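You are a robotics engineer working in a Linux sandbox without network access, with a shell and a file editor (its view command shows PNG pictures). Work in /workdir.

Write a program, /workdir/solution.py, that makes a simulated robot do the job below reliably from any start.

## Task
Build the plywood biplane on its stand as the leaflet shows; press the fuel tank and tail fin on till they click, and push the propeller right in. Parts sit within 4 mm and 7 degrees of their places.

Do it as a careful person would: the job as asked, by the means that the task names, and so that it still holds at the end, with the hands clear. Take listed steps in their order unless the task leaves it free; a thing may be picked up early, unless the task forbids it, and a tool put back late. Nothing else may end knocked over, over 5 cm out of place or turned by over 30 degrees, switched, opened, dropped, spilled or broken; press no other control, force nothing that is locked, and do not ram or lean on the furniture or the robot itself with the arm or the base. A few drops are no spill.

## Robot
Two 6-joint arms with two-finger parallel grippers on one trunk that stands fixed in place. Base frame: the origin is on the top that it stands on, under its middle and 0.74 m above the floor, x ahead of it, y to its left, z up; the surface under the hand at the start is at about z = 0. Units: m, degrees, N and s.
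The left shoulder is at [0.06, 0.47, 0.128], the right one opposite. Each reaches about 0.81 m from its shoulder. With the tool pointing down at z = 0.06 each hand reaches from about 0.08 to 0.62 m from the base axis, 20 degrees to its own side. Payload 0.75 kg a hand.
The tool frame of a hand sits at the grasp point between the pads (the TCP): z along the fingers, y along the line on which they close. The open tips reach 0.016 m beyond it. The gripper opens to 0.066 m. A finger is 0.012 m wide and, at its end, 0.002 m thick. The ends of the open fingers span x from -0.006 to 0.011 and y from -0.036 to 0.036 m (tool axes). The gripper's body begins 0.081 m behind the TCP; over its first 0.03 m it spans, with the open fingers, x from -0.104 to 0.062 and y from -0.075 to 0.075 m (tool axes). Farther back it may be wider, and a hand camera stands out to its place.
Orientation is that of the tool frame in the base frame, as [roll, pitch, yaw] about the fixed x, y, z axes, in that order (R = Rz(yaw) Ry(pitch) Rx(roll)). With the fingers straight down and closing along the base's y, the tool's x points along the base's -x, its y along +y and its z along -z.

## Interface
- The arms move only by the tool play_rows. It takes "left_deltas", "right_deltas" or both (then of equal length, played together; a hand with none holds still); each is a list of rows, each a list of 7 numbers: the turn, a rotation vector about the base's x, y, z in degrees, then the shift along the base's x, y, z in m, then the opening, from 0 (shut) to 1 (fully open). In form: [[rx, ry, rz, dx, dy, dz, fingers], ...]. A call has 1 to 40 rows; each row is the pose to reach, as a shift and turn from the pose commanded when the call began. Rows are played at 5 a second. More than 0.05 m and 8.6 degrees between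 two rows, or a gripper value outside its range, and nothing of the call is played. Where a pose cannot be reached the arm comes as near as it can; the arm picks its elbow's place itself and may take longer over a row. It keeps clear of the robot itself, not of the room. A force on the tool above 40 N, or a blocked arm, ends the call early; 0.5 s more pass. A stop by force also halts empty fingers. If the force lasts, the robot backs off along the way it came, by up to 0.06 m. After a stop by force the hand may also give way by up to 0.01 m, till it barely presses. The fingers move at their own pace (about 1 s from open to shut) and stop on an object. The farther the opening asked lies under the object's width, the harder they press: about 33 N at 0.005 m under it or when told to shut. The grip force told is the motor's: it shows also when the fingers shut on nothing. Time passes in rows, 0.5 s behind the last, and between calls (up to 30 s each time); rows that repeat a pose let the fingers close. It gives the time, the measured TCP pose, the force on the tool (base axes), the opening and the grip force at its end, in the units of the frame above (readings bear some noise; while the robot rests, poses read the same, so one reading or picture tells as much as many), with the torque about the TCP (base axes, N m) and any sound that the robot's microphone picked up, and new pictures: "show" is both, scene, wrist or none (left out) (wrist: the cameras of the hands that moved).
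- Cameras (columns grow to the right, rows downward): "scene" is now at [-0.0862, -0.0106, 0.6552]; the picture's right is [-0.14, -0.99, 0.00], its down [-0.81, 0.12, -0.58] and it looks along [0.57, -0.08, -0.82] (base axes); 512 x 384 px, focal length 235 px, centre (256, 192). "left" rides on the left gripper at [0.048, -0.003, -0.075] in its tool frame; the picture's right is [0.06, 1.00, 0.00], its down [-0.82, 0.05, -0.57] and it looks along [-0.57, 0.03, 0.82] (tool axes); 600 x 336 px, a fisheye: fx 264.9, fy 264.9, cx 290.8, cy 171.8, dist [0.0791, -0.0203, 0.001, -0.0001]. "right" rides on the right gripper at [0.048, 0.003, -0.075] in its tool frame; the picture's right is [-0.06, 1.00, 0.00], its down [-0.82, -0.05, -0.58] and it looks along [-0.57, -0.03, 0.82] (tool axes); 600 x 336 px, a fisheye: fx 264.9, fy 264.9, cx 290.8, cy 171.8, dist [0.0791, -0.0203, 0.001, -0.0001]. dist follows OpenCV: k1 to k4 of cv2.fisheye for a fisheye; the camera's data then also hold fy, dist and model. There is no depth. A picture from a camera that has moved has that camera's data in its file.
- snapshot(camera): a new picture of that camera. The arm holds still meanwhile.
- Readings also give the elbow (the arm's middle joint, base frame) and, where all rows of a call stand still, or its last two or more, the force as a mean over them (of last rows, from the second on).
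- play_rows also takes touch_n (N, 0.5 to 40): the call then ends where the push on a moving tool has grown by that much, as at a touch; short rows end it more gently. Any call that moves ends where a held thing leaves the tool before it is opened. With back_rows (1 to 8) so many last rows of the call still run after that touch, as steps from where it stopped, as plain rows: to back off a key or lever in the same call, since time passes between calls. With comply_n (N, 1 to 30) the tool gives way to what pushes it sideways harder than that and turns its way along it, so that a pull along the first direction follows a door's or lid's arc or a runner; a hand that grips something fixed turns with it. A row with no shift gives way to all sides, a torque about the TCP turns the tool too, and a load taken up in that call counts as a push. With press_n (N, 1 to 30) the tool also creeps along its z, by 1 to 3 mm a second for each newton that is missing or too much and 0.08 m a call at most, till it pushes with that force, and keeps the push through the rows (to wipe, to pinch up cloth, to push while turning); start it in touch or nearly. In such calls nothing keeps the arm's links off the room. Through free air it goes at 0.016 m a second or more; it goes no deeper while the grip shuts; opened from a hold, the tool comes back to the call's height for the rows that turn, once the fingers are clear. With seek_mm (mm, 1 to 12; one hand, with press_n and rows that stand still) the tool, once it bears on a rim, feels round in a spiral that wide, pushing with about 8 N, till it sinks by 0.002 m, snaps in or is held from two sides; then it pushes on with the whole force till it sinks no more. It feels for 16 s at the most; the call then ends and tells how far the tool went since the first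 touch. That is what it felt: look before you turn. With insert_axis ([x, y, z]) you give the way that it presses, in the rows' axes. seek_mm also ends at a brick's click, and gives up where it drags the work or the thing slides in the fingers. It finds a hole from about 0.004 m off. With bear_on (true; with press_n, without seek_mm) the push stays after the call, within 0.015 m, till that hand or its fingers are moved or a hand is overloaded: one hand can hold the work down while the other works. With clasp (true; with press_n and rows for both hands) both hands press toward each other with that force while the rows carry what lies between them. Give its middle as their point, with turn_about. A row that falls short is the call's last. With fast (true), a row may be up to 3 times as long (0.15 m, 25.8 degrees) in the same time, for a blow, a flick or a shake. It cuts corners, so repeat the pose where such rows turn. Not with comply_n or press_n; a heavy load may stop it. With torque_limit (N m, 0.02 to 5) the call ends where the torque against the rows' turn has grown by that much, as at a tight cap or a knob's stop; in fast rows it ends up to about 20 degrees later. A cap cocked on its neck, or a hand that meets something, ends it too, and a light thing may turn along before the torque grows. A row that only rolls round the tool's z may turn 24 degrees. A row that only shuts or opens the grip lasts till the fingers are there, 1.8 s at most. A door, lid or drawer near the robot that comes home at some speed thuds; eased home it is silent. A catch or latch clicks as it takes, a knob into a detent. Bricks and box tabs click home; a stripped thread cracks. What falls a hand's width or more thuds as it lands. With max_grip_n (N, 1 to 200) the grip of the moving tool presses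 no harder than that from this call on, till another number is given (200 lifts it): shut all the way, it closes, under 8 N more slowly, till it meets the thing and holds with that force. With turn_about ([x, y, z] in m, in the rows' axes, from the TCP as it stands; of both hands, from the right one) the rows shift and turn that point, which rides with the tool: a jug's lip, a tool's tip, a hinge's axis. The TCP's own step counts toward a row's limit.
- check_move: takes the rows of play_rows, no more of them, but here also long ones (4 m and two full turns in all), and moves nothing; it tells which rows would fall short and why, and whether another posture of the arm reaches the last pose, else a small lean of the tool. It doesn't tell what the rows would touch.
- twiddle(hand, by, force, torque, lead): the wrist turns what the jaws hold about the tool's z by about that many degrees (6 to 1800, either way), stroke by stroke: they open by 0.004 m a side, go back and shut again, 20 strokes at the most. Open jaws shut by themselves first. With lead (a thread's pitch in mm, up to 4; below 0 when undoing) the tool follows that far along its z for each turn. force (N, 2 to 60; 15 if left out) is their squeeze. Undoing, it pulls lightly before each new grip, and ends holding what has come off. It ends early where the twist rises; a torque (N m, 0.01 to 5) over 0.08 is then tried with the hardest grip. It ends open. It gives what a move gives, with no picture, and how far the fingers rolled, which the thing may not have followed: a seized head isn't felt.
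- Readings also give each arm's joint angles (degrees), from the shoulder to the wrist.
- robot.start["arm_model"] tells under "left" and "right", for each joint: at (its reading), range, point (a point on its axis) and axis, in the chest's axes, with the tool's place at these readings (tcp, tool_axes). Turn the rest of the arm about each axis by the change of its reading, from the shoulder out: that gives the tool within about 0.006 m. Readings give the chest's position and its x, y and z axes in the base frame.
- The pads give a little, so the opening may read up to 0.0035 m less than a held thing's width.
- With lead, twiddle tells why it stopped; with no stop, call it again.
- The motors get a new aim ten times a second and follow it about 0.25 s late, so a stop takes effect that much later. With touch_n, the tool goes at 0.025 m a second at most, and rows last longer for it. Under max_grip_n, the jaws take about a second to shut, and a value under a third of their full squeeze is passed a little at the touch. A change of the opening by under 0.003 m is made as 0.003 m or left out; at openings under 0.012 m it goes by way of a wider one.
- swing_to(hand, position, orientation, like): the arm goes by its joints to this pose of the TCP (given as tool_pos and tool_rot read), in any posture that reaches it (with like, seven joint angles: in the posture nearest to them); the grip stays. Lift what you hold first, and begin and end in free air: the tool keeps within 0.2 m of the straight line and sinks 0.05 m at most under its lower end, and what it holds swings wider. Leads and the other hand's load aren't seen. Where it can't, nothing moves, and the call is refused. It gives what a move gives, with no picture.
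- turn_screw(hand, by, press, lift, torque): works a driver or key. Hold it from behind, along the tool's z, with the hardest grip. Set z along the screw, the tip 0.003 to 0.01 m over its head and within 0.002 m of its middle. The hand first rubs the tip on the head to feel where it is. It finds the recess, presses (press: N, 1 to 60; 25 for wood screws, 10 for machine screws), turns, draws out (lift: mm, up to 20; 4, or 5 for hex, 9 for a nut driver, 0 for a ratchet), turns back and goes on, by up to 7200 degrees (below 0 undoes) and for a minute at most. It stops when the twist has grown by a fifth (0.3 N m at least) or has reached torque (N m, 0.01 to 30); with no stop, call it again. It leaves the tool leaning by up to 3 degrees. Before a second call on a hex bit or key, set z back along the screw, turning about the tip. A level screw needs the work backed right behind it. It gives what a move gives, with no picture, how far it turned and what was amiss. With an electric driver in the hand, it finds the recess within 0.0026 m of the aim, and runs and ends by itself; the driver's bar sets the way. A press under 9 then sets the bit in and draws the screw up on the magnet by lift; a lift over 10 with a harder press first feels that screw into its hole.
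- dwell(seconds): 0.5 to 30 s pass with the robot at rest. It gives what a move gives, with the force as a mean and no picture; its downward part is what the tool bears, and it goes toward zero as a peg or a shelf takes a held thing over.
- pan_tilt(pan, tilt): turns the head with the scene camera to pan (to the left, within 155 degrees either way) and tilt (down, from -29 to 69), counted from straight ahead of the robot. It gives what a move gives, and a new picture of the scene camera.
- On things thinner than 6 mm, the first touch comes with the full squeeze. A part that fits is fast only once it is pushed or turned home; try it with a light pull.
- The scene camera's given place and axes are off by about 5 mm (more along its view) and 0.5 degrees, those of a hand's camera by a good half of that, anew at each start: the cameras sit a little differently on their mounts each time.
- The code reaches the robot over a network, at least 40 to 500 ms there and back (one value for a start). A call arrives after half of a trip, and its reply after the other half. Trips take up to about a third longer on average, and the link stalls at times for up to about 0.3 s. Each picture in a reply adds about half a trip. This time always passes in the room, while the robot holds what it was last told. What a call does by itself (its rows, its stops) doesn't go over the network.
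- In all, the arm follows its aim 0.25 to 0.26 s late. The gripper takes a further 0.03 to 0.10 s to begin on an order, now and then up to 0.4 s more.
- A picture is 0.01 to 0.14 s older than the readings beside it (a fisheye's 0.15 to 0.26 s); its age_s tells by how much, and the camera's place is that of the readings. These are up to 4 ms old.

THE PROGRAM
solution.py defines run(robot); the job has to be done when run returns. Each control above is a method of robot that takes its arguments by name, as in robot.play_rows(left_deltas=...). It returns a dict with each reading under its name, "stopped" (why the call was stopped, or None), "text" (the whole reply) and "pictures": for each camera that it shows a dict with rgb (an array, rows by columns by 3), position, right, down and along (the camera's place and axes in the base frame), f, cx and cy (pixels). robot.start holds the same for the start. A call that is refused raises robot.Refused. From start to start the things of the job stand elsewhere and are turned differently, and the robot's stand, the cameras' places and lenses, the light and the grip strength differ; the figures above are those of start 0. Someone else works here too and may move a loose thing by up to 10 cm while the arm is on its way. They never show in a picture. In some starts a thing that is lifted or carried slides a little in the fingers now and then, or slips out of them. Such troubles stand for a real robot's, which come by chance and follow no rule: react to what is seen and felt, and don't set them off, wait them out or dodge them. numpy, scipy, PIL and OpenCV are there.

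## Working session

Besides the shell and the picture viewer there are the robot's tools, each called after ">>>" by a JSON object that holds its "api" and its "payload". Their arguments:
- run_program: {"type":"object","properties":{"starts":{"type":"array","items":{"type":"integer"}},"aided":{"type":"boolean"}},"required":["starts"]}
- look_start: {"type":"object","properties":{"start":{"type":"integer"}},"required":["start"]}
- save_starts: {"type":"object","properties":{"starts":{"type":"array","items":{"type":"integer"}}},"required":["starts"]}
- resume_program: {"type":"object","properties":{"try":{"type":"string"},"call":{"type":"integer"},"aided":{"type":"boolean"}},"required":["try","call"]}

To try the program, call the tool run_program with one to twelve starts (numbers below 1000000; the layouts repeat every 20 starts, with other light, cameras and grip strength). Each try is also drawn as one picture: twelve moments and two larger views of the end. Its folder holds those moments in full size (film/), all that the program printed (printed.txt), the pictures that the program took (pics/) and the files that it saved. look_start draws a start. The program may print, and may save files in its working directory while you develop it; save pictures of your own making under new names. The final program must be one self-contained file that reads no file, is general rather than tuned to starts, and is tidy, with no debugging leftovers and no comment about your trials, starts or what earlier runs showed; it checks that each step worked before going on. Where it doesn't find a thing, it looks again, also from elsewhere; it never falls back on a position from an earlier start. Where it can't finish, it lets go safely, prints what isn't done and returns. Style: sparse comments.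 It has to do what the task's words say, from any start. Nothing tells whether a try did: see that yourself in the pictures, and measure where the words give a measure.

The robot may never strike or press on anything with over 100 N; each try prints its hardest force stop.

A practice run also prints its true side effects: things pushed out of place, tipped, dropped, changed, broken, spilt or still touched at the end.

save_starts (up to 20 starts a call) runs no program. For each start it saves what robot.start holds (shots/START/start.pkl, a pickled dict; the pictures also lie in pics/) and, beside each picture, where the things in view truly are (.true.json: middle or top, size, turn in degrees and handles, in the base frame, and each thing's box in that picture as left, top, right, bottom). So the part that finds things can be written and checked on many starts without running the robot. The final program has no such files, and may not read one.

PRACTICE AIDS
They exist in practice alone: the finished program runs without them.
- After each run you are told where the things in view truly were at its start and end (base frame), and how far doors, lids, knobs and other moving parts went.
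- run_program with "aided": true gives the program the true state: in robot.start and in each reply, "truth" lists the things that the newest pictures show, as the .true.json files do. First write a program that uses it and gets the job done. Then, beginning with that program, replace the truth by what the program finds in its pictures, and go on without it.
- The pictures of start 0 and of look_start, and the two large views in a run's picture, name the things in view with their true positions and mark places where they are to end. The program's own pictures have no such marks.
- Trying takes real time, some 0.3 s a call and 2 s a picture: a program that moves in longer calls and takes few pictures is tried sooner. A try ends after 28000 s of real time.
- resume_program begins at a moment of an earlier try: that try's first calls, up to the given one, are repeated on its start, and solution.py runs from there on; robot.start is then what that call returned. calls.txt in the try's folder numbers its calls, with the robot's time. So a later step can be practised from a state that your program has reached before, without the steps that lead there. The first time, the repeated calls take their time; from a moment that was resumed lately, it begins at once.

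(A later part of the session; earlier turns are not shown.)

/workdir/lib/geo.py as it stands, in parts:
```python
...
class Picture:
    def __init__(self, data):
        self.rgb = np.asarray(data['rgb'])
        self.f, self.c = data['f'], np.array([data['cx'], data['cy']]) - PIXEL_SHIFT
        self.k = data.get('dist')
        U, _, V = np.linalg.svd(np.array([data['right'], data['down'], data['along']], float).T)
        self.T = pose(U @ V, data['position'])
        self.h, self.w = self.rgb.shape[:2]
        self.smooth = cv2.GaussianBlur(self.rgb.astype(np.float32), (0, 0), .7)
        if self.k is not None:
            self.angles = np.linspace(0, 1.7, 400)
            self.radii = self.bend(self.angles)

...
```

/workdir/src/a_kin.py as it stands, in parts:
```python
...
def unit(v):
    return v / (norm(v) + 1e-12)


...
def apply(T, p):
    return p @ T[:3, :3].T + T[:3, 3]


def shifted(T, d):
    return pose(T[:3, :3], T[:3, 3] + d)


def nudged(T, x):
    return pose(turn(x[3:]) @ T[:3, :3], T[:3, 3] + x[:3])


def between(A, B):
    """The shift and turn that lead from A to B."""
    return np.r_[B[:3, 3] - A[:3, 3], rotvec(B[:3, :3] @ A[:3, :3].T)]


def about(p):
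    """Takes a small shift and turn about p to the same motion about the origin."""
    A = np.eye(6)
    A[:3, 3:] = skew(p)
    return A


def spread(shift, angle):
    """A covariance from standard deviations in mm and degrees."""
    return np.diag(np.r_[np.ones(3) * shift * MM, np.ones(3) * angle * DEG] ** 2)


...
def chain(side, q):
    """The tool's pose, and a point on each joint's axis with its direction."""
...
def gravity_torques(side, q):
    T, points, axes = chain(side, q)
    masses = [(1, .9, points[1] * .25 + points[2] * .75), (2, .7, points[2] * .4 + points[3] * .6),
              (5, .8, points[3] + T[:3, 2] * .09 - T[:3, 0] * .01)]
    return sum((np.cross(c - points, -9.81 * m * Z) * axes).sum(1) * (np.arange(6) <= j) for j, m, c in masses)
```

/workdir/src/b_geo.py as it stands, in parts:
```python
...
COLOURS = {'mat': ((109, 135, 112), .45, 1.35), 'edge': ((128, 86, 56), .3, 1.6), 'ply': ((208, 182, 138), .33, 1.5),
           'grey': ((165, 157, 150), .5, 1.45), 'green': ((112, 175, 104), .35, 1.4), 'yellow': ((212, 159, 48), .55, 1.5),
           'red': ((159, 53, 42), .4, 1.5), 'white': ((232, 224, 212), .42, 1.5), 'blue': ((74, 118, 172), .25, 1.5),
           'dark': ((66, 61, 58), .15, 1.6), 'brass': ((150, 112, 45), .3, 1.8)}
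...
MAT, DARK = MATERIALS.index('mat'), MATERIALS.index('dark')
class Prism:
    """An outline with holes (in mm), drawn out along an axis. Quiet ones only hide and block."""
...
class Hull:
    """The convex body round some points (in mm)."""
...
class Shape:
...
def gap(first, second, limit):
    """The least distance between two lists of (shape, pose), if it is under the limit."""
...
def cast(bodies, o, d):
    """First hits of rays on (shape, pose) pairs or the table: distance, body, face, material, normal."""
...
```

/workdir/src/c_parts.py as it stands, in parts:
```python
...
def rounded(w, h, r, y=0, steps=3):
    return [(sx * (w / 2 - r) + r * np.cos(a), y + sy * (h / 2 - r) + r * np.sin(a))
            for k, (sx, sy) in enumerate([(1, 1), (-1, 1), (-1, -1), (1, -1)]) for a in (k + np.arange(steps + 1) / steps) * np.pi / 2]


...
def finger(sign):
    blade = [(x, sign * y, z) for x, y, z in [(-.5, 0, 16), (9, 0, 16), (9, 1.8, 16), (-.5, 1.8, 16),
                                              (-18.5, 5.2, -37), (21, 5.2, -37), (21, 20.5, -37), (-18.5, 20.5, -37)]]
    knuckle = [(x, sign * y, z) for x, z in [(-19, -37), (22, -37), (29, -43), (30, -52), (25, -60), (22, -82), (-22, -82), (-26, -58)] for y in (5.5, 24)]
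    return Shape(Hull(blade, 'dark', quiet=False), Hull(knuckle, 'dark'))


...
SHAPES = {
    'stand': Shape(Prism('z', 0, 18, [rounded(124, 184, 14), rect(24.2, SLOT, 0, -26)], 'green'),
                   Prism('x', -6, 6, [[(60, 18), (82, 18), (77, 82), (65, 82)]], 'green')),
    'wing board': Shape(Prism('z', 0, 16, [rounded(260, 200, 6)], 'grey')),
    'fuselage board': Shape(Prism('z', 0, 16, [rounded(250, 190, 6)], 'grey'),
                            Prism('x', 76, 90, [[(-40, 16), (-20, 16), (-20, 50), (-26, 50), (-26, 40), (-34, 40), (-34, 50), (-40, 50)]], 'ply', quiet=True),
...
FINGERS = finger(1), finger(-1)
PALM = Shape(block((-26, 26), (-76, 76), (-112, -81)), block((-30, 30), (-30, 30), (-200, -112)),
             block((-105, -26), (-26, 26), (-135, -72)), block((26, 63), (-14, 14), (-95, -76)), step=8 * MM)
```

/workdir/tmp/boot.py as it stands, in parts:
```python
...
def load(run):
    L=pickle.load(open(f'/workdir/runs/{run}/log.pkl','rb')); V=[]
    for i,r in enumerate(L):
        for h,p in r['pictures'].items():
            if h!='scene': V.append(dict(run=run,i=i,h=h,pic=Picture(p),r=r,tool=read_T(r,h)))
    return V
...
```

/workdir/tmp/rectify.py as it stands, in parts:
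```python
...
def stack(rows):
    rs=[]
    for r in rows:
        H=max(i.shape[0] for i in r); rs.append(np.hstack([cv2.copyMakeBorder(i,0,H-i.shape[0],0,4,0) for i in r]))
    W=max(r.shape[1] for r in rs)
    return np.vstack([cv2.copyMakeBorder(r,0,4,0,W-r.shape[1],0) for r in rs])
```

View /workdir/tmp/o.png

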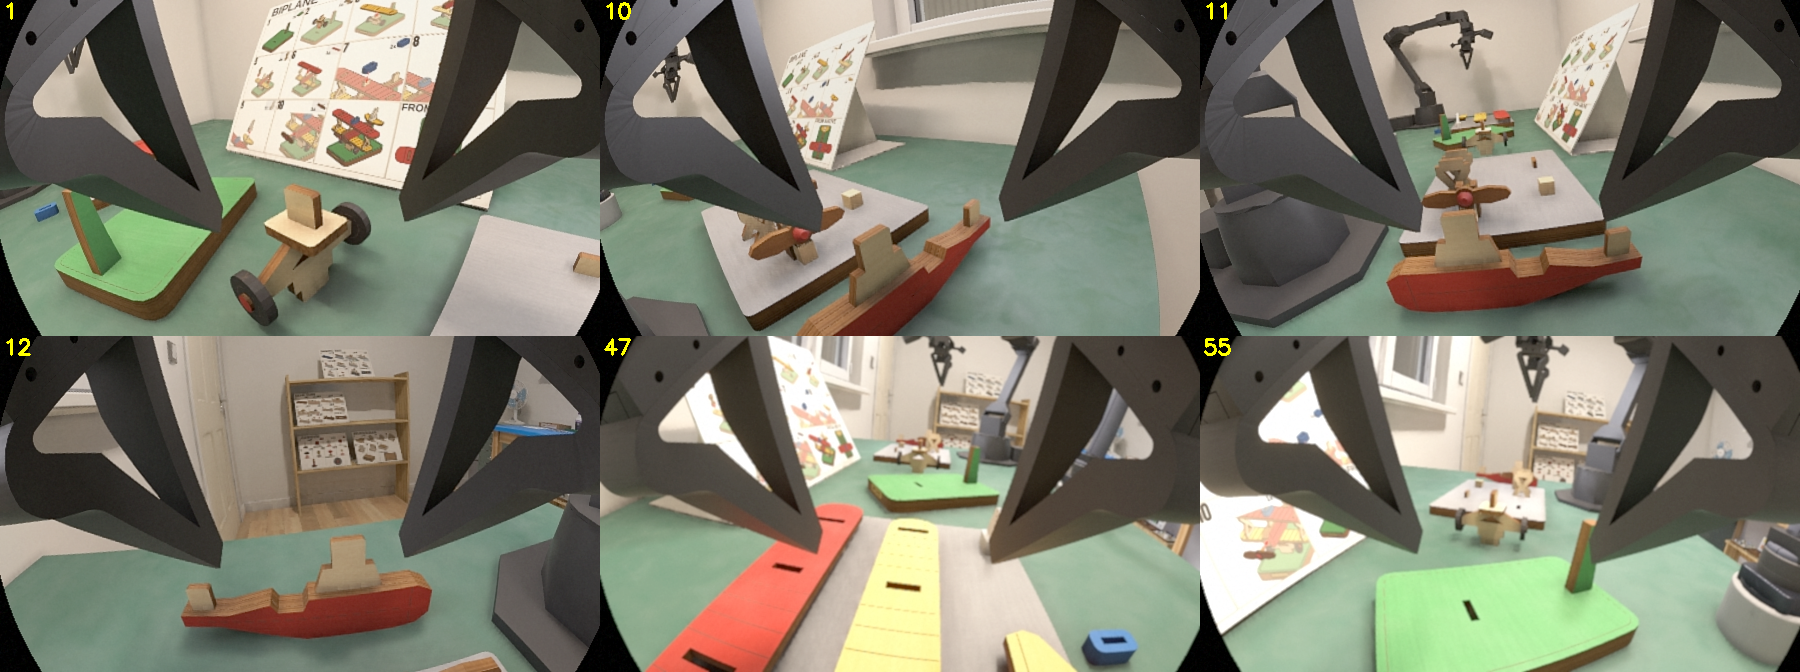

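```bash
cd /workdir/src; cat > d_world.py <<'E'
from c_parts import *
# ---------------------------------------------------------------- pictures

def tones(rgb):
    v = np.log(rgb + 8.)
    return np.stack([v[..., 0] - v[..., 1], v[..., 2] - v[..., 1], v.mean(-1)], -1)


LEVELS = tones(np.stack(np.meshgrid(*[((np.arange(40) + .5) / 2.5) ** 2] * 3, indexing='ij'), -1).reshape(-1, 3)).astype(np.float32)


def colour_table(mat):
    """How unlike each colour is to each material, in a light that gives the mat this colour."""
    table = []
    for colour, darkest, brightest in COLOURS.values():
        shades = np.outer(np.geomspace(darkest, brightest, 9), np.array(colour) * mat / COLOURS['mat'][0])
        glare = np.maximum(shades.max(1, keepdims=True) - 230, 0) * .45 + shades.mean(1, keepdims=True) * .1
        cost = np.inf
        for t in tones(np.minimum(np.vstack([shades, shades + glare]), 255)).astype(np.float32):
            chroma = .045 + .085 * np.hypot(t[0], t[1]) + 2 * np.exp(-t[2])
            cost = np.minimum(cost, (LEVELS - t) ** 2 @ np.float32([chroma ** -2, chroma ** -2, .16 ** -2]))
        table.append(cost / 2)
    return np.array(table).T


class Picture:
    def __init__(self, data, camera):
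        self.camera, self.lens = camera, data.get('dist')
        self.f, self.c = data['f'], np.array([data['cx'], data['cy']]) - .5
        self.image = cv2.GaussianBlur(np.asarray(data['rgb'], np.float32), (0, 0), .7)
        self.size = np.array(self.image.shape[1::-1])
        some = self.image[::3, ::3].reshape(-1, 3)
        tone, centre = tones(some), tones(camera.mat)
        for width in (.15, .09, .07):
            mat = (norm(tone[:, :2] - centre[:2], axis=1) < width) & (tone[:, 0] < -.08) & (tone[:, 2] > 4)
            centre = np.median(tone[mat], 0) if mat.any() else centre
        mat = np.percentile(some[mat], 60, axis=0) if mat.sum() > 800 else camera.mat
        if camera.table is None or abs(np.log(mat / camera.mat)).max() > .12:
            camera.mat, camera.table = mat, colour_table(mat)
        self.table = camera.table

    def bend(self, a):
        return a * np.polyval([*self.lens[::-1], 1], a * a)

    def project(self, p):
        if self.lens is None:
            return p[..., :2] / np.maximum(p[..., 2:], 1e-3) * self.f + self.c
        r = np.hypot(p[..., 0], p[..., 1]) + 1e-12
        return p[..., :2] * (self.f * self.bend(np.minimum(np.arctan2(r, p[..., 2]), 1.7)) / r)[..., None] + self.c

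    def rays(self, uv):
        v = (uv - self.c) / self.f
        r, angles = norm(v, axis=-1) + 1e-12, np.linspace(0, 1.7, 400)
        a = np.arctan(r) if self.lens is None else np.interp(r, self.bend(angles), angles)
        return np.concatenate([v * (np.sin(a) / r)[..., None], np.cos(a)[..., None]], -1)

    def within(self, uv, rim=4):
        inside = ((uv > rim) & (uv < self.size - 1 - rim)).all(-1)
        return inside if self.lens is None else inside & (norm(uv - self.c, axis=-1) < 285)

    def sample(self, uv):
        flat = uv.reshape(len(uv), -1, 2).astype(np.float32)
        return cv2.remap(self.image, flat[..., 0], flat[..., 1], cv2.INTER_LINEAR, borderMode=cv2.BORDER_REPLICATE).reshape(*uv.shape[:-1], 3)

    @staticmethod
    def index(rgb):
        return (np.sqrt(rgb) * 2.5).astype(int) @ [1600, 40, 1]


class Outline:
    """Points on the edges of a thing that the camera should see, and the edges that the picture has near them."""

    def __init__(self, picture, view, own, others, centre, spacing=4.):
        bodies, eye, rows = own + others, view[:3, 3], []
        for i, (s, T) in enumerate(own):
            v = (eye - T[:3, 3]) @ T[:3, :3] - s.p
            first, second = (v * s.n1).sum(1) > 0, (v * s.n2).sum(1) > 0
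            k = np.flatnonzero((first != second) | (first & s.crease))
            M = inv(view) @ T
            p = apply(M, s.p[k])
            uv, depth = picture.project(p), norm(p, axis=1)
            t = (picture.project(p + 1e-4 * s.t[k] @ M[:3, :3].T) - uv) * 1e4
            scale = norm(t, axis=1) + 1e-9
            run = np.floor(np.cumsum(scale * s.gap[k]) / spacing)
            m = picture.within(uv) & (p[:, 2] > .005) & (np.diff(run, prepend=0) > 0) & (scale * depth > .25 * picture.f)
            rows.append((p[m], uv[m], (t / scale[:, None])[m], depth[m], s.line[k[m]] + 1000 * i))
        p, uv, t, depth, line = (np.concatenate(c) for c in zip(*rows))
        n = t[:, ::-1] * [1, -1]
        probes = picture.rays(uv[:, None] + n[:, None] * np.array([-2.6, -.15, .15, 2.6])[:, None]).reshape(-1, 3)
        far, body, face, material, normal = (a.reshape(len(p), 4, *a.shape[1:]) for a in cast(bodies, eye, probes @ view[:3, :3].T))
        mine = (body >= 0) & (body < len(own))

        def alike(a, b):
            return (material[:, a] == material[:, b]) & ((normal[:, a] * normal[:, b]).sum(1) > .75)

        m = (far[:, 1:3].min(1) > depth - .8 * MM) & mine[:, 1:3].any(1) & ~alike(1, 2) & ~alike(0, 3)
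        m &= ~((material == DARK) & ~mine & (far < depth[:, None])).any(1)
        self.picture, self.count = picture, m.sum()
        self.uv, self.n, self.t, self.depth, self.line = uv[m], n[m], t[m], depth[m], line[m]
        self.material, self.up, self.mine = material[m][:, ::3], normal[m][:, ::3, 2], mine[m][:, ::3]
        self.clean = (alike(0, 1) & alike(2, 3))[m]
        self.plain = (self.material[:, 0] != self.material[:, 1]) | (abs(self.up[:, 0] - self.up[:, 1]) > .5)
        slope = np.stack([((picture.project(p[m] + 1e-5 * a) - self.uv) * self.n).sum(1) * 1e5 for a in view[:3, :3]], 1)
        self.slope = np.c_[slope, np.cross(apply(view, p[m]) - centre, slope)]

    def search(self, reach):
        s = np.arange(-reach - 2.5, reach + 2.6, .5)
        uv = self.uv[:, None, None] + self.n[:, None, None] * s[:, None, None] + self.t[:, None, None] * np.array([-1.2, 0, 1.2])[:, None]
        rgb = self.picture.sample(uv).mean(2)
        step = rgb[:, 6:-2] - rgb[:, 2:-6]
        size = norm(step, axis=2)
        contrast = size / np.sqrt(rgb[:, 4:-4].mean(2) + 20)
        index, floor = Picture.index(rgb), np.where(self.mine, .1, .4)
        worth = contrast ** 2 / (contrast ** 2 + 1.)
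        for side, cut in enumerate((slice(0, -8), slice(8, None))):
            unlike = self.picture.table[index[:, cut], self.material[:, side, None]]
            worth = worth * (floor[:, side, None] + (1 - floor[:, side, None]) / (1 + (unlike / 4) ** 2))
        light = np.log(np.array([np.mean(c[0]) for c in COLOURS.values()])[self.material] * (.55 + .45 * np.maximum(self.up, 0))) @ [-1, 1]
        worth = np.where(step.sum(2) * light[:, None] < -.4 * abs(step.sum(2)), worth * .3, worth)
        a, b, c = size[:, :-2], size[:, 1:-1], size[:, 2:]
        worth = np.where((b >= a) & (b > c), worth[:, 1:-1], 0)
        place = s[5:-5] + .25 * np.clip((a - c) / np.minimum(a - 2 * b + c, -1e-6), -1, 1)
        best = np.argsort(-worth, axis=1)[:, :2 + int(reach / 6)]
        self.worth, self.place = np.take_along_axis(worth, best, 1), np.take_along_axis(place, best, 1)
        crowd = np.bincount(self.line)[self.line]
        self.weight = np.where(self.clean, 1, .2) / (.3 ** 2 + crowd * (.15 ** 2 + (.07 * MM * self.picture.f / self.depth) ** 2))
        self.vote = np.where(self.clean, 1, .4) * np.where(self.plain, 1, .3)

    def pull(self, motions, radius):
        """For each trial motion and point: how well it finds an edge, and where."""
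        w = self.worth * np.exp(-.5 * ((self.place - (motions @ self.slope.T)[..., None]) / radius) ** 2)
        return w.sum(-1), (w * self.place).sum(-1) / (w.sum(-1) + 1e-9)

    def equations(self, motions, radius):
        found, place = self.pull(motions, radius)
        w = found / (found + .15) * (self.weight if radius < 1.5 else self.vote * min(1, 60 / self.count) / radius ** 2)
        weighted = w[:, None] * self.slope.T
        return weighted @ self.slope, (weighted @ place[..., None])[..., 0]

    def support(self, motions, radius=1.):
        found = self.pull(motions, radius)[0]
        return np.minimum(found / .5, 1) @ self.vote / self.vote.sum()


class Fit:
    """The pose near the expected one at which a thing's edges lie best on the picture's."""

    def __init__(self, picture, own, others, centre, cov):
        view, stiff = picture.camera.pose(), np.linalg.inv(cov)
        noise = np.random.default_rng(0).normal(size=(150, 6)) @ np.linalg.cholesky(cov).T
        self.motion, self.support, self.score, self.count, self.information = np.zeros(6), 0, 0, 0, np.zeros((6, 6))
        for narrowing in (1, .3, .08, .02):
            M = nudged(pose(p=centre), self.motion) @ pose(p=-centre)
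            edges = Outline(picture, view, [(s, M @ T) for s, T in own], others, centre + self.motion[:3])
            if edges.count < 12:
                self.support = self.score = self.count = 0
                return
            sigma = narrowing * np.sqrt(((edges.slope @ cov) * edges.slope).sum(1).mean())
            edges.search(np.clip(round(3 * sigma), 3, 45))
            trials = np.vstack([np.zeros(6), noise[:int(min(150, 6 * sigma ** 2))] * narrowing * 1.2])
            for radius in [*np.geomspace(max(sigma / 2.5, 1.6), 1.6, 2 + int(min(sigma / 2, 4))), 1.1, .9]:
                H, b = edges.equations(trials, radius)
                trials = np.linalg.solve(H + stiff, (b - stiff @ self.motion)[..., None])[..., 0]
                total = trials + self.motion
                score = edges.support(trials, radius) - .15 / min(edges.count, 60) * ((total @ stiff) * total).sum(1)
                keep = np.argsort(-score)[:max(4, len(trials) // 2)]
                trials, H, score = trials[keep], H[keep], score[keep]
            self.motion, self.information, self.count = self.motion + trials[0], H[0], edges.count
            self.support, self.score = edges.support(trials[:1])[0], score[0]
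            if abs(edges.slope @ trials[0]).max() < 2.5:
                return


# ---------------------------------------------------------------- what is known of the room

class Thing:
    """Something with an uncertain pose on its parent."""

    def __init__(self, world, name, T, cov, parent=None):
        self.world, self.name, self.T, self.parent = world, name, T, parent
        self.shape, self.at = SHAPES.get(name), world.add(self, cov)
        self.doubt, self.fit, self.seen = None, None, False

    def pose(self):
        return self.T if self.parent is None else self.parent.pose() @ self.T

    def centre(self):
        return apply(self.pose(), self.shape.mid)

    def bodies(self):
        return [(self.shape, self.pose())] if self.shape else []

    def frame(self):
        return about(self.pose()[:3, 3]) @ np.kron(np.eye(2), np.eye(3) if self.parent is None else self.parent.pose()[:3, :3])

    def jacobian(self):
        J = np.zeros((6, len(self.world.cov))) if self.parent is None else self.parent.jacobian()
        J[:, self.at] += self.frame()
        return J

    def correct(self, x):
        self.T = nudged(self.T, x)

    def loosen(self, cov, frame=None):
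        """Adds uncertainty that is given in the axes of a frame and about its origin."""
        frame = self.pose() if frame is None else frame
        A = np.linalg.solve(self.frame(), about(frame[:3, 3]) @ np.kron(np.eye(2), frame[:3, :3]))
        self.world.cov[self.at, self.at] += A @ cov @ A.T

    def reset(self, T, cov, parent=None):
        self.T, self.parent, P = T, parent, self.world.cov
        P[self.at], P[:, self.at] = 0, 0
        P[self.at, self.at] = cov

    def attach(self, parent):
        T, J, F = self.pose(), self.jacobian(), np.eye(len(self.world.cov))
        self.T, self.parent = T if parent is None else inv(parent.pose()) @ T, parent
        F[self.at] = np.linalg.solve(self.frame(), J if parent is None else J - parent.jacobian())
        self.world.cov = F @ self.world.cov @ F.T


class Camera(Thing):
    mat, table = np.array(COLOURS['mat'][0], float), None

    @staticmethod
    def stated(data):
        U, _, V = np.linalg.svd(np.array([data['right'], data['down'], data['along']], float).T)
        return pose(U @ V, data['position'])


class World:
    def __init__(self):
        self.things, self.cov = [], np.zeros((0, 0))

    def add(self, thing, cov):
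        n = len(self.cov)
        self.cov = np.pad(self.cov, (0, len(cov)))
        self.cov[n:, n:] = cov
        self.things.append(thing)
        return slice(n, n + len(cov))

    def bodies(self, *without):
        return [b for t in self.things if t not in without for b in t.bodies()]

    def correct(self, x):
        for thing in self.things:
            thing.correct(x[thing.at])

    def relation(self, thing, other, point):
        """How the errors move one thing against another, about a point."""
        return about(-point) @ (thing.jacobian() - other.jacobian())

    def constrain(self, G, error, cov):
        gain = self.cov @ G.T @ np.linalg.inv(G @ self.cov @ G.T + cov)
        self.correct(gain @ error)
        self.cov = self.cov - gain @ G @ self.cov

    def observe(self, picture, focus=()):
        """Fits the things in view one by one, the surest first, and then all together."""
        camera, queue, seen = picture.camera, [], []
        for thing in self.things:
            thing.fit, thing.seen = None, False
            own = thing.marks(camera) if hasattr(thing, 'marks') else thing.bodies()
            if own:
                p = np.vstack([apply(inv(camera.pose()) @ T, s.skin[::3]) for s, T in own])
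                uv = picture.project(p)
                uv = uv[picture.within(uv, -15) & (p[:, 2] > 0)]
                extent = np.ptp(uv, axis=0).mean() if len(uv) > 4 else 0
                if extent > (8 if thing in focus else 28):
                    queue.append((thing is not camera.parent, thing in focus and thing.shape.radius < .08, -extent, len(queue), thing))
        before, moved = self.cov.copy(), np.zeros(len(self.cov))

        def parts(thing):
            own = thing.marks(camera) if hasattr(thing, 'marks') else thing.bodies()
            centre = np.mean([apply(T, s.mid) for s, T in own], 0)
            return own, self.bodies(thing), centre, self.relation(thing, camera, centre)

        for *_, thing in sorted(queue):
            own, others, centre, G = parts(thing)
            S = G @ self.cov @ G.T + spread(.03, .02)
            fit = Fit(picture, own, others, centre, S)
            if thing in focus and thing.doubt is not None:
                calm = self.cov.copy()
                thing.loosen(*thing.doubt())
                wider = G @ self.cov @ G.T + spread(.03, .02)
                second = Fit(picture, own, others, centre, wider)
                if second.score > max(fit.score + .05, .5) and second.count > .6 * fit.count:
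                    fit, S, before = second, wider, before + self.cov - calm
                else:
                    self.cov = calm
            thing.fit, thing.seen = fit, fit.support > (.45 if thing in focus else .55)
            if thing.seen:
                gain = self.cov @ G.T @ np.linalg.inv(S)
                self.correct(gain @ fit.motion)
                moved += gain @ fit.motion
                self.cov = self.cov - gain @ (S - np.linalg.inv(np.linalg.inv(S) + fit.information / 3)) @ gain.T
                seen.append(thing)
        rows = []
        for thing in seen:
            own, others, centre, G = parts(thing)
            edges = Outline(picture, camera.pose(), own, others, centre, 3.)
            if edges.count > 10:
                edges.search(3)
                rows.append((edges, G))
        x, gain = np.zeros(len(before)), np.eye(len(before))
        for radius in (1.2, 1., .8, .8):
            H, b = np.zeros_like(before), np.zeros_like(x)
            for edges, G in rows:
                Hk, bk = edges.equations((G @ x)[None], radius)
                H, b = H + G.T @ Hk[0] @ G, b + G.T @ bk[0]
            gain = np.linalg.inv(np.eye(len(x)) + before @ H)
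            x = gain @ (before @ b - moved)
        self.correct(x)
        self.cov = (gain @ before + before @ gain.T) / 2
E
cat > e_arm.py <<'E'
from d_world import *
# ---------------------------------------------------------------- arms

OFFSET = np.array([.8, .5, .5, 1.2, 1., 4.]) * DEG
YIELD = np.array([.001, .06, .08, .4, .4, .001]) * DEG
PLAY = np.array([.08, .07, .1, .2, .2, .3]) * DEG


class Arm(Thing):
    """An arm, with what its joints are off by: always, under their load, and just now."""

    def __init__(self, world, side, reply):
        self.side, self.error, self.q, self.held = side, np.zeros(18), None, None
        super().__init__(world, side, None, np.diag(np.r_[OFFSET, YIELD, PLAY] ** 2))
        self.read(reply)
        self.camera = Camera(world, 'camera', inv(self.tool) @ Camera.stated(reply['pictures'][side]), spread(2.5, .35), self)

    def read(self, reply):
        self.tool = pose(Rotation.from_euler('xyz', reply[self.side + '_tool_rot'], degrees=True).as_matrix(), reply[self.side + '_tool_pos'])
        self.width, self.force = reply[self.side + '_width'], np.array(reply[self.side + '_contact_force'])
        q, P = ik(self.side, self.tool), self.world.cov
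        if self.q is not None:
            keep, k = np.exp(-abs(q - self.q) / (4 * DEG) - norm(q - self.q) / (30 * DEG)), np.arange(12, 18) + self.at.start
            self.error[12:] *= keep
            P[k] *= keep[:, None]
            P[:, k] *= keep
            P[k, k] += (1 - keep ** 2) * PLAY ** 2
        self.q, self.load = q, gravity_torques(self.side, q)
        self.correct(0)

    def correct(self, x):
        self.error += x
        self.bias = self.error[:6] + self.error[6:12] * self.load + self.error[12:]
        self.T, self.points, self.axes = chain(self.side, self.q + self.bias)

    def jacobian(self):
        J, joints = np.zeros((6, len(self.world.cov))), np.c_[np.cross(self.points, self.axes), self.axes].T
        J[:, self.at] = np.c_[joints, joints * self.load, joints]
        return J

    def bodies(self):
        return hand(self.T, self.width)

    def marks(self, camera):
        return self.bodies()[:2] if camera is self.camera and not self.held and self.width > .015 else []


def hand(T, width):
    return [(FINGERS[0], shifted(T, T[:3, 1] * width / 2)), (FINGERS[1], shifted(T, -T[:3, 1] * width / 2)), (PALM, T)]
E
cat > ../tmp/dev.py <<'E'
import sys, pickle, json, time; sys.path.insert(0,'/workdir/src')
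from e_arm import *
np.set_printoptions(precision=2,suppress=True,linewidth=170)
NAMES={'biplane stand':'stand','wing parts board':'wing board','fuselage parts board':'fuselage board','wing strut':'strut','tail fin':'fin','fuel tank':'tank','biplane leaflet':'leaflet'}
def tpose(t): return pose(rz(np.radians(t['yaw'])),[*t['centre'][:2],t['foot_top_z'][0]])
def truth(st): return json.load(open(f'/workdir/shots/{st}/pics/000_scene.true.json'))['things']
def start(st): return pickle.load(open(f'/workdir/shots/{st}/start.pkl','rb'))
def draw(pic,world,sc=2,things=None,crop=None):
    im=cv2.resize((255*(pic.image[...,::-1]/255.)**.8).astype(np.uint8),None,fx=sc,fy=sc,interpolation=cv2.INTER_CUBIC)
    for t in things or world.things:
        own=t.marks(pic.camera) if hasattr(t,'marks') else t.bodies()
        if not own: continue
        e=Outline(pic,pic.camera.pose(),own,world.bodies(t),np.zeros(3),2.5)
        for u in np.round((e.uv+.5)*sc-.5).astype(int): im[u[1]:u[1]+1+(sc>1.5),u[0]:u[0]+1+(sc>1.5)]=(255,0,255) if t.seen else (255,255,0)
    if crop: im=im[int(crop[1]*sc):int(crop[3]*sc),int(crop[0]*sc):int(crop[2]*sc)]
    return im[::-1,::-1].copy() if pic.lens is not None else im
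def tile(ims,cols,out):
    H=max(i.shape[0] for i in ims);W=max(i.shape[1] for i in ims)
    ims=[cv2.copyMakeBorder(i,0,H-i.shape[0],0,W-i.shape[1],0) for i in ims]
    while len(ims)%cols: ims.append(ims[0]*0)
    cv2.imwrite(out,np.vstack([np.hstack(ims[j:j+cols]) for j in range(0,len(ims),cols)]))
E
cat > ../tmp/t1.py <<'E'
from dev import *
st=int(sys.argv[1]); S=start(st); w=World(); arms={h:Arm(w,h,S) for h in('left','right')}; rng=np.random.default_rng(1); TT={}
for t in truth(st):
    n=NAMES.get(t['name'],t['name'])
    if n=='leaflet' or t['tilt']: continue
    cov=spread(np.array([4,4,.2]),np.array([.2,.2,2 if SHAPES[n].radius>.08 else 6])); th=Thing(w,n,nudged(tpose(t),np.sqrt(np.diag(cov))*rng.normal(size=6)),cov); TT[th]=tpose(t)
L=[S]+pickle.load(open(f'/workdir/runs/005_start{st}/log.pkl','rb')); ims=[]
for i,r in enumerate(L[:36 if st else 99]):
    for h in arms:
        arms[h].read(r)
        if h in r['pictures']:
            t0=time.time(); pic=Picture(r['pictures'][h],arms[h].camera); c0=pic.camera.pose(); w.observe(pic); d=between(c0@pose(p=[0,0,.1]),pic.camera.pose()@pose(p=[0,0,.1]))
            print(i-1,h[0],'%.2fs'%(time.time()-t0),(d[:3]*1e3).round(1),np.degrees(d[3:]).round(1),' '.join('%s%d'%(t.name[:2]+t.name[-1],t.fit.support*100) for t in w.things if t.fit and t.fit.count))
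            if str(i-1) in sys.argv[2:]: ims.append(draw(pic,w,1.5))
for t,T in TT.items(): d=between(T,t.pose()); print(t.name,(d[:3]*1e3).round(1),np.degrees(d[3:]).round(1))
for a in arms.values(): print(np.degrees(a.error[:12]),a.camera.T[:3,3]*1e3)
if ims: tile(ims,2,'o.png')
E
cd ../tmp; export OMP_NUM_THREADS=1; python t1.py 0 -1 2 47
```

```text
-1 l 0.23s [0.8 0.8 0.5] [-0.1  1.6  2.6] let73 std89 une76 log82 upg72 wid53 fud100
-1 r 0.18s [ 3.6 -1.5 -6.8] [-0.6  0.7 -4.8] rit80 std98 fue89 stt74 prr97 fud92
0 r 0.06s [ 0.1 -2.5  1.6] [ 0.3  0.2 -0.2] rit63 std90 une94 fud94
1 r 0.13s [-0.5  0.6 -0.6] [-0.3  0.2  0. ] rit59 std97 une96 fud100
2 r 0.06s [-0.8 -0.6  0.3] [-0.4 -0.1 -0.1] rit61 std89 une93 upg52 wid100
3 r 0.06s [-0.9  0.5  0.6] [ 0.2 -0.2 -0. ] rit68 std83 une92 wid95 fud100
4 r 0.09s [-0.9  0.1 -0.5] [-0.1  0.1  0.1] rit63 std80 une94 stt92 stt77 fud98
5 r 0.07s [-0.6  0.2 -1.2] [-0.1  0.5  0.1] rit83 std91 une98
6 r 0.13s [ 0.7 -0.1 -0.6] [-0.   0.   0.1] rit80 std91 une98 stt78 fud100
7 r 0.16s [-0.1 -1.3 -0.3] [-0.4  0.1  0.1] rit56 std89 une87 stt95 stt93 prr87 fud98
8 r 0.06s [1.2 0.2 1.7] [ 0.2 -0.2  0. ] rit57 std86 une87 wid94 fud100
9 r 0.06s [ 1.5 -0.1  2.3] [ 0.1 -0.4  0. ] rit67 fue99 stt95 stt95 prr93 fud98
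10 r 0.07s [0.3 0.1 0.9] [ 0.  -0.1 -0.1] rit62 fue95 stt80 stt90 prr95 fud96
11 r 0.17s [0.  0.3 0.6] [0.1 0.  0. ] rit64 std88 une77 fue92 stt91 stt88 prr83 wid69 fud99
12 r 0.04s [-0.5 -0.8  0.3] [-0.1 -0.1 -0.2] rit69 fue96 prr100 fud100
13 r 0.12s [ 0.1 -0.6  0.7] [-0.1 -0.1 -0.1] rit65 fue97 prr96 fud100
14 r 0.06s [-0.3  0.9 -0.3] [ 0.1  0.1 -0.2] rit84 fue97 stt92 stt88 prr95 fud100
15 r 0.05s [ 0.7 -0.1  0.9] [ 0.1 -0.1  0. ] rit84 fue97 stt96 stt91 prr91 fud100
16 r 0.06s [ 0.6 -0.6  0.2] [-0.2 -0.2  0. ] rit69 fue96 stt94 stt94 prr88 fud100
17 r 0.07s [-0.2  0.1  1.3] [-0.1 -0.   0.2] rit62 fue95 stt93 stt96 prr91 fud99
18 r 0.08s [0.1 0.4 0.4] [0. 0. 0.] rit66 std83 une84 stt95 stt93 prr88 wid76 fud99
19 r 0.05s [-0.2 -0.6  0.4] [-0.1 -0.  -0. ] rit68 fue94 stt90 prr94 fud100
20 r 0.06s [-0.4 -0.3 -0.2] [-0.1 -0.  -0. ] rit67 fue92 stt94 prr95 fud100
21 r 0.05s [-0.2  1.1  0.1] [ 0.1 -0.  -0.3] rit86 stt97 stt91 prr71 fud100
22 r 0.06s [ 0.5 -0.   0.5] [ 0.1 -0.2  0.3] rit85 fue97 stt95 stt95 prr72 fud100
23 r 0.09s [-0.1 -0.2  0.9] [-0. -0.  0.] rit62 std71 une67 fue97 stt84 stt93 prr88 wid66 fud98
24 r 0.07s [ 0.  -0.   0.5] [0.  0.  0.1] rit65 std82 une87 stt96 stt95 wid79 fud99
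25 r 0.06s [-0.5 -0.7 -0.5] [-0.   0.1 -0.1] rit56 fue88 stt97 stt84 prr83 fud100
26 r 0.14s [ 0.1 -0.2  0. ] [-0.1 -0.   0. ] rit69 fue89 stt95 stt93 prr97 fud99
27 l 0.18s [-0.6 -1.2  1.5] [-0.8  0.3 -0.4] let53 std56 log60 upg71 tae60 fin92 wid98
28 l 0.14s [-0.6 -1.3 -0.3] [-0.1  0.3 -0.2] let49 std86 log54 upg68 fin94 wid99
29 l 0.08s [-2.2  2.6 -2.9] [0.7 0.8 0.3] let47 std88 une85 log39 upg49 fin95 wid10
30 l 0.08s [-2.4  0.5 -0.1] [ 0.1  0.1 -0.1] let59 std76 log77 tak93 fin75 wid99
31 l 0.06s [-2.2  0.5  0.3] [ 0.2  0.4 -0.2] let60 std87 tae63 tak90 fin75 wid100
32 l 0.15s [ 0.4 -0.3  1.2] [ 0.  -0.  -0.1] let52 std84 log60 upg67 tae79 tak98 fin78 wid99
33 l 0.16s [ 0.9 -0.2 -0.6] [ 0.2 -0.2 -0.2] let69 std91 log70 upg70 tae71 tak84 fin86 wid99
34 l 0.08s [-0.4 -1.3 -0.2] [-0.5 -0.  -0.1] let70 std83 log62 upg65 tak98 fin94 wid100
35 l 0.08s [-1.7 -0.9  0.6] [-0.1  0.1 -0.7] let47 std84 une80 log61 upg71 tak85 fin88 wid99
36 l 0.19s [-1.4  0.8 -0.4] [0.3 0.5 0. ] let56 std70 une65 log42 fue62 tak90 fin56 wid100
37 l 0.11s [ 0.8  1.4 -1.7] [ 0.5 -0.2  0.1] let61 std12 une18 log7 fue43 tae27 tak55 fin46 wid6
38 l 0.09s [ 1.7 -1.7  2. ] [-0.3  0.1  0.6] let59 std75 une83 log41 fue65 tae98 tak89 fin97 wid99
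39 l 0.09s [-1.7 -1.2  0.5] [-0.4 -0.1 -0.8] let50 std75 une72 log58 fue68 upg52 tak91 fin86 wid94
40 l 0.09s [ 1.1  0.  -0.1] [-0.  -0.   0.5] let57 std82 une71 log69 fue71 upg50 tae100 tak91 fin83 wid100 fud99
41 l 0.05s [-0.3 -1.9  0.7] [-0.6  0.1 -0. ] let74 std79 log56 tak1 wid99
42 l 0.14s [1.1 0.1 0.4] [ 0.1 -0.3 -0.6] let70 log66 upg63 tae94 fin77 wid97
43 l 0.07s [2.  1.5 0.2] [ 0.4 -0.6  1. ] let74 log68 upg66 tae83 fin74 wid97
44 l 0.16s [-0.3 -0.5  0.6] [-0.1 -0.  -0.1] let50 std79 une72 log56 fue53 upg64 tae79 tak2 fin95 wid98
45 l 0.14s [ 0.3  0.4 -0.5] [ 0.  -0.1 -0.2] let57 std88 log83 upg73 tae74 wid100
46 l 0.07s [ 0.8 -0.7  1.6] [-0.3 -0.2  0.1] let49 std62 log58 upg67 tae78 fin95 wid96
47 l 0.16s [-0.5 -0.   0.4] [-0.1  0.1 -0.1] let47 std86 une80 log88 fue65 upg64 tae95 tak0 fin86 wid100
48 l 0.05s [ 0.8  0.7 -1.7] [ 0.1 -0.1 -0.2] let68 std52 log63 upg79 wid95
49 l 0.04s [ 0.9 -0.2  0.6] [-0.1 -0.1  0. ] let54 log83 upg67 wid96
50 l 0.07s [ 0.6  0.8 -0.6] [ 0.1  0.  -0.1] let67 std93 une96 log41 fin85 wid100 fud100
51 l 0.06s [-0.4 -1.   0. ] [-0.3  0.2 -0. ] let69 std93 une92 stt74 fud100
52 l 0.14s [-1.4 -0.5 -0.5] [-0.   0.2  0. ] let70 std82 une85 fud100
53 l 0.08s [0.3 0.2 1.9] [-0.1  0.4  0. ] let54 std92 une94 log62 upg45 fin87 wid100 fud99
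54 l 0.06s [ 0.5 -1.   1.3] [-0.3 -0.1  0.1] let49 std86 une84 upg79 wid98
55 l 0.06s [-1.4 -1.   0.4] [-0.3  0.2 -0.1] let45 std82 une82 fue72 fud97
56 l 0.05s [-1.6 -0.5 -1.3] [-0.1  0.2 -0.2] let55 std77 une86 fud98
stand [-3.2  1.   1.5] [-0.1 -0.2 -0.2]
undercarriage [-3.3  0.3 -0.4] [-0.  -0.1 -0. ]
lower wing [-4.1  0.4 -0.1] [ 0.  -0.8  0.2]
fuselage [-2.5  0.8  0.1] [-0.1 -0.  -0.1]
strut [-2.7  1.2 -0.3] [-0.2 -0.  -0.3]
strut [-2.9  1.3 -0.3] [-0.1 -0.1 -0.4]
upper wing [-4.2  0.2  0. ] [ 0.  -0.7  0.1]
tailplane [-4.   0.3 -0.1] [ 0.3 -0.1  0.3]
propeller [-3.1  0.9 -0.2] [-0.3 -0.2 -0.3]
tank [-3.4  0.5 -0.2] [-0.3  0.2  0.2]
fin [-3.3  0.6 -0.3] [-0.2 -0.1  0.2]
wing board [-4.   0.3 -0.1] [ 0.  -0.1  0.1]
fuselage board [-2.9  0.6 -0.2] [-0.1 -0.1 -0.3]
[ 0.47 -0.4   0.12 -1.23  0.56 -2.33  0.   -0.03  0.11  0.04 -0.42  0.  ] [ 45.88  -4.48 -76.08]
[-0.04 -0.08  0.41  0.5   0.64  4.81  0.   -0.01 -0.08 -0.38 -0.3   0.  ] [ 43.08   3.78 -71.15]
```

View /workdir/tmp/o.png

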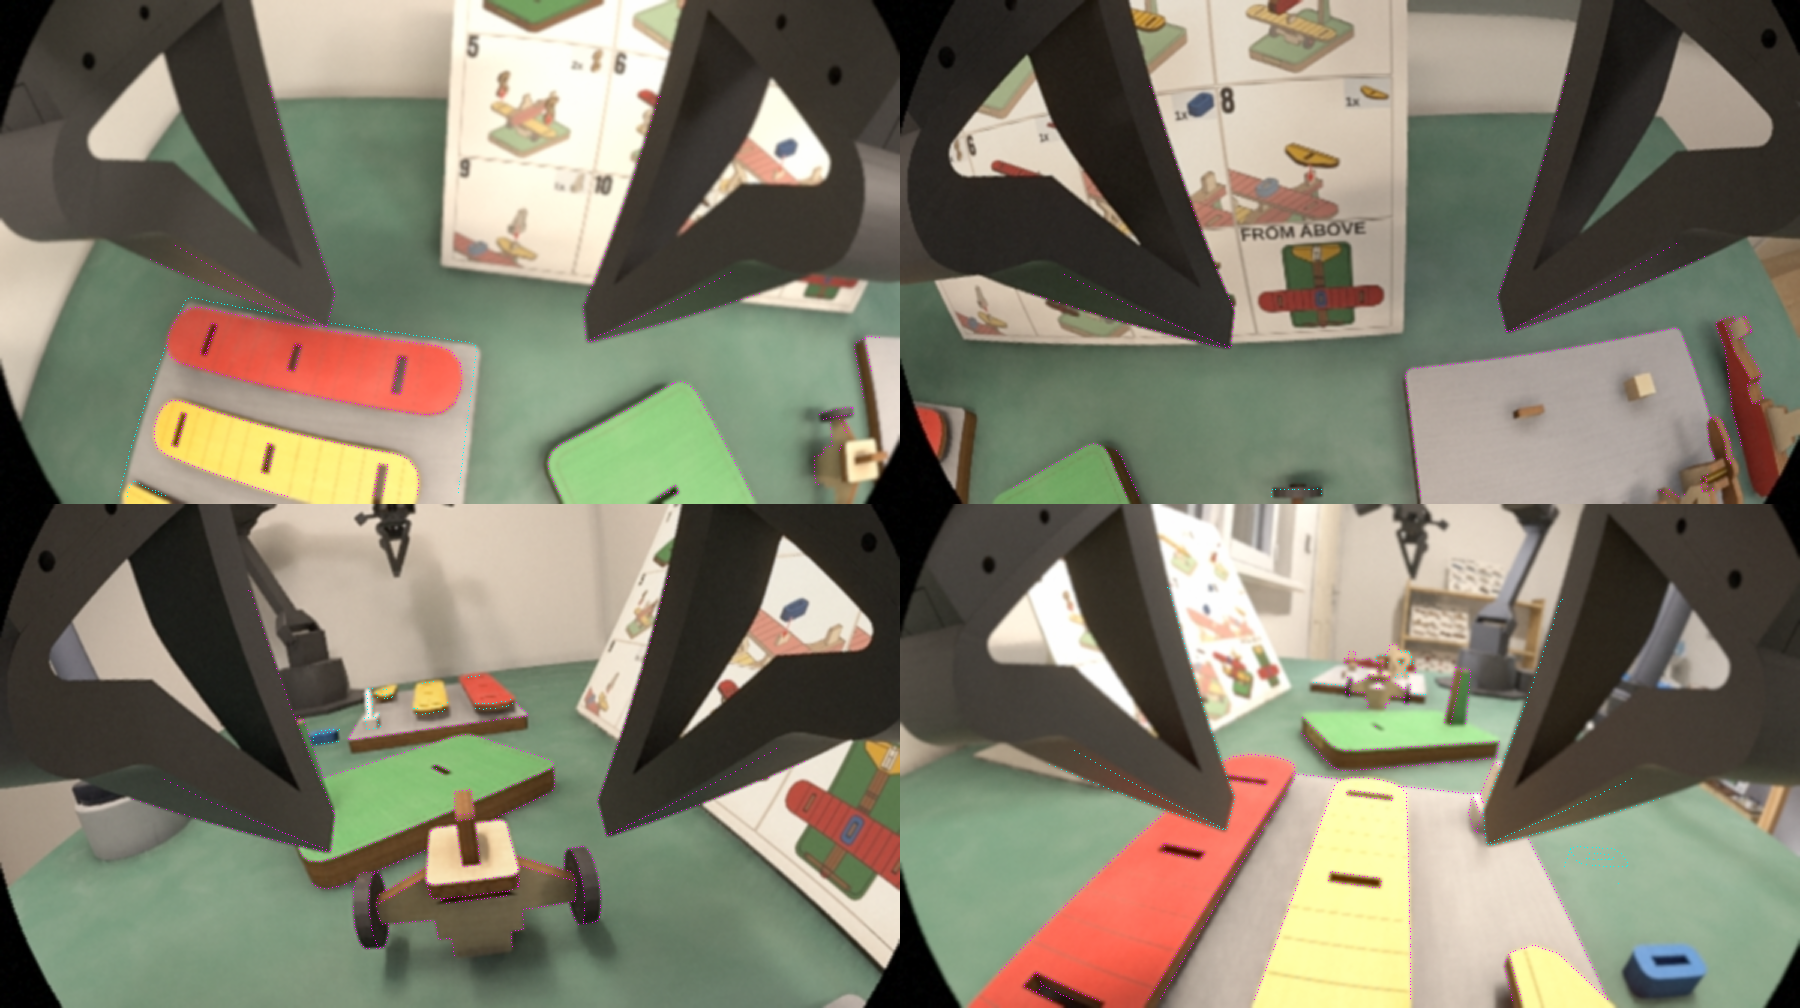

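```bash
cd /workdir/src; python - <<'E'
s=open('c_parts.py').read()
s=s.replace("Prism('z', 0, 18, [rounded(124","Prism('z', 1.8, 20, [rounded(124").replace("[(60, 18), (82, 18), (77, 82), (65, 82)]","[(60, 20), (82, 20), (77, 82), (65, 82)]")
s=s.replace("""    return Shape(Hull(blade, 'dark', quiet=False), Hull(knuckle, 'dark'))""","""    shape = Shape(Hull(blade, 'dark', quiet=False), Hull(knuckle, 'dark'))
    shape.crease[:] = False
    return shape""")
open('c_parts.py','w').write(s)
E
cd ../tmp; export OMP_NUM_THREADS=1; cat > f2.py <<'E'
from dev import *
from scipy.optimize import least_squares
D=[]; L=pickle.load(open('/workdir/runs/007_start0/log.pkl','rb'))
items=[(st*2+k,start(st),h) for st in range(20) for k,h in enumerate(('left','right'))]+[(0,L[i],'left') for i in(1,2,3)]
mounts={}
for key,S,h in items:
    w=World(); a=Arm(w,h,S); M0=a.camera.T.copy(); wd=a.width; a.marks=lambda c:a.bodies()[:2]
    pic=Picture(S['pictures'][h],a.camera); w.observe(pic,[a][:0]); mounts.setdefault(key,M0)
    e=Outline(pic,a.camera.pose(),a.bodies()[:2],[],np.zeros(3)); e.search(3); ok=(e.worth[:,0]>.4)
    r=pic.rays(e.uv+e.n*e.place[:,:1])
    for l in np.unique(e.line):
        m=ok&(e.line==l)
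        if m.sum()<2: continue
        ln=FINGERS[l//1000].lines[l%1000,:2]*1e3; ln[:,1]=abs(ln[:,1]); D.append((key,1-2*(l//1000),wd,tuple(sorted(map(tuple,ln.round(1)))),r[m]))
from collections import Counter
for k,v in Counter(d[3] for d in D).items(): print(np.array(k).ravel(),v)
def verts(x): return {(-.5,0,16):(x[0],0,16),(9,0,16):(x[1],0,16),(9,1.8,16):(x[1],x[2],16),(-18.5,5.2,-37):(x[3],5.2,-37),(21,20.5,-37):(x[4],x[5],-37)}
def f(x):
    V=verts(x); out=[x[7:]/np.tile([2.5]*3+[.35]*3,40),(x[5:6]-20.5)/3]
    C={k:nudged(mounts[k],x[7+6*k:13+6*k]*np.r_[[MM]*3,[DEG]*3]) for k in mounts}
    for key,sg,wd,ln,r in D:
        if not all(p in V for p in ln): continue
        P=apply(inv(C[key]),np.array([V[p] for p in ln])*[1,sg,1]*MM+[0,sg*(wd/2+x[6]*0),0]); n=unit(np.cross(*P)); out.append((r@n)[[0,len(r)//2,-1]]*265/.3)
    return np.concatenate(out)
s=least_squares(f,np.r_[-.5,9,1.8,-18.5,21,20.5,0,np.zeros(240)],loss='soft_l1',max_nfev=12)
print(s.x[:7],np.std(s.fun[241:])*.3); c=s.x[7:].reshape(40,6); print(c[::2].mean(0),c[1::2].mean(0),c.std(0)); print(c[[0,1,14,15]])
E
python f2.py
```

```text
[-18.5   5.2 -37.   -0.5   0.   16. ] 81
[-0.5  0.  16.   9.   0.  16. ] 67
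[  9.    1.8  16.   21.   20.5 -37. ] 80
[ 9.   0.  16.   9.   1.8 16. ] 5
[ -0.92   8.87   1.99 -19.63  20.81  20.41   0.  ] 1.627545953062943
[ 0.18 -0.11  0.03  0.1   0.18  0.1 ] [-0.09  0.2   0.02 -0.34 -0.09 -0.1 ] [1.15 0.58 0.62 0.74 0.69 0.44]
[[-1.23 -0.13 -0.26  0.68 -0.73  0.5 ]
 [-2.31 -0.16  0.64  0.19 -1.05 -0.27]
 [ 0.52 -0.2  -1.03  0.27 -0.07 -0.1 ]
 [ 1.19  0.28 -0.58 -0.61  0.31  0.28]]
```

```bash
cd /workdir/tmp; export OMP_NUM_THREADS=1; sed -i 's/(-.5, 0, 16), (9, 0, 16), (9, 1.8, 16), (-.5, 1.8, 16)/(-.9, 0, 16), (8.9, 0, 16), (8.9, 2, 16), (-.9, 2, 16)/; s/(-18.5, 5.2, -37), (21, 5.2, -37), (21, 20.5, -37), (-18.5, 20.5, -37)/(-19.6, 5.2, -37), (20.8, 5.2, -37), (20.8, 20.4, -37), (-19.6, 20.4, -37)/' ../src/c_parts.py; cat > f3.py <<'E'
from dev import *
ims=[];R=[]
for st in range(20):
  for h in('left','right'):
    S=start(st); w=World(); a=Arm(w,h,S); M0=a.camera.T.copy()
    pic=Picture(S['pictures'][h],a.camera); w.observe(pic); d=between(M0,a.camera.T); R.append((a.fit.support,st,h,d[:3]*1e3,np.degrees(d[3:]),draw(pic,w,2,crop=(130,80,470,240))))
R.sort(key=lambda r:r[0]); print([int(r[0]*100) for r in R]); print(np.mean([r[3] for r in R],0),np.std([r[3] for r in R],0),np.std([r[4] for r in R],0))
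tile([r[-1] for r in R[:3]+R[-1:]],2,'o.png')
E
python f3.py
```

```text
[70, 71, 72, 73, 77, 77, 78, 80, 80, 81, 81, 81, 82, 83, 84, 84, 84, 84, 85, 86, 86, 86, 86, 87, 89, 90, 91, 91, 91, 91, 91, 92, 94, 94, 94, 94, 94, 95, 95, 96]
[ 0.22  0.22 -0.22] [2.13 2.19 2.69] [0.16 0.15 0.25]
```

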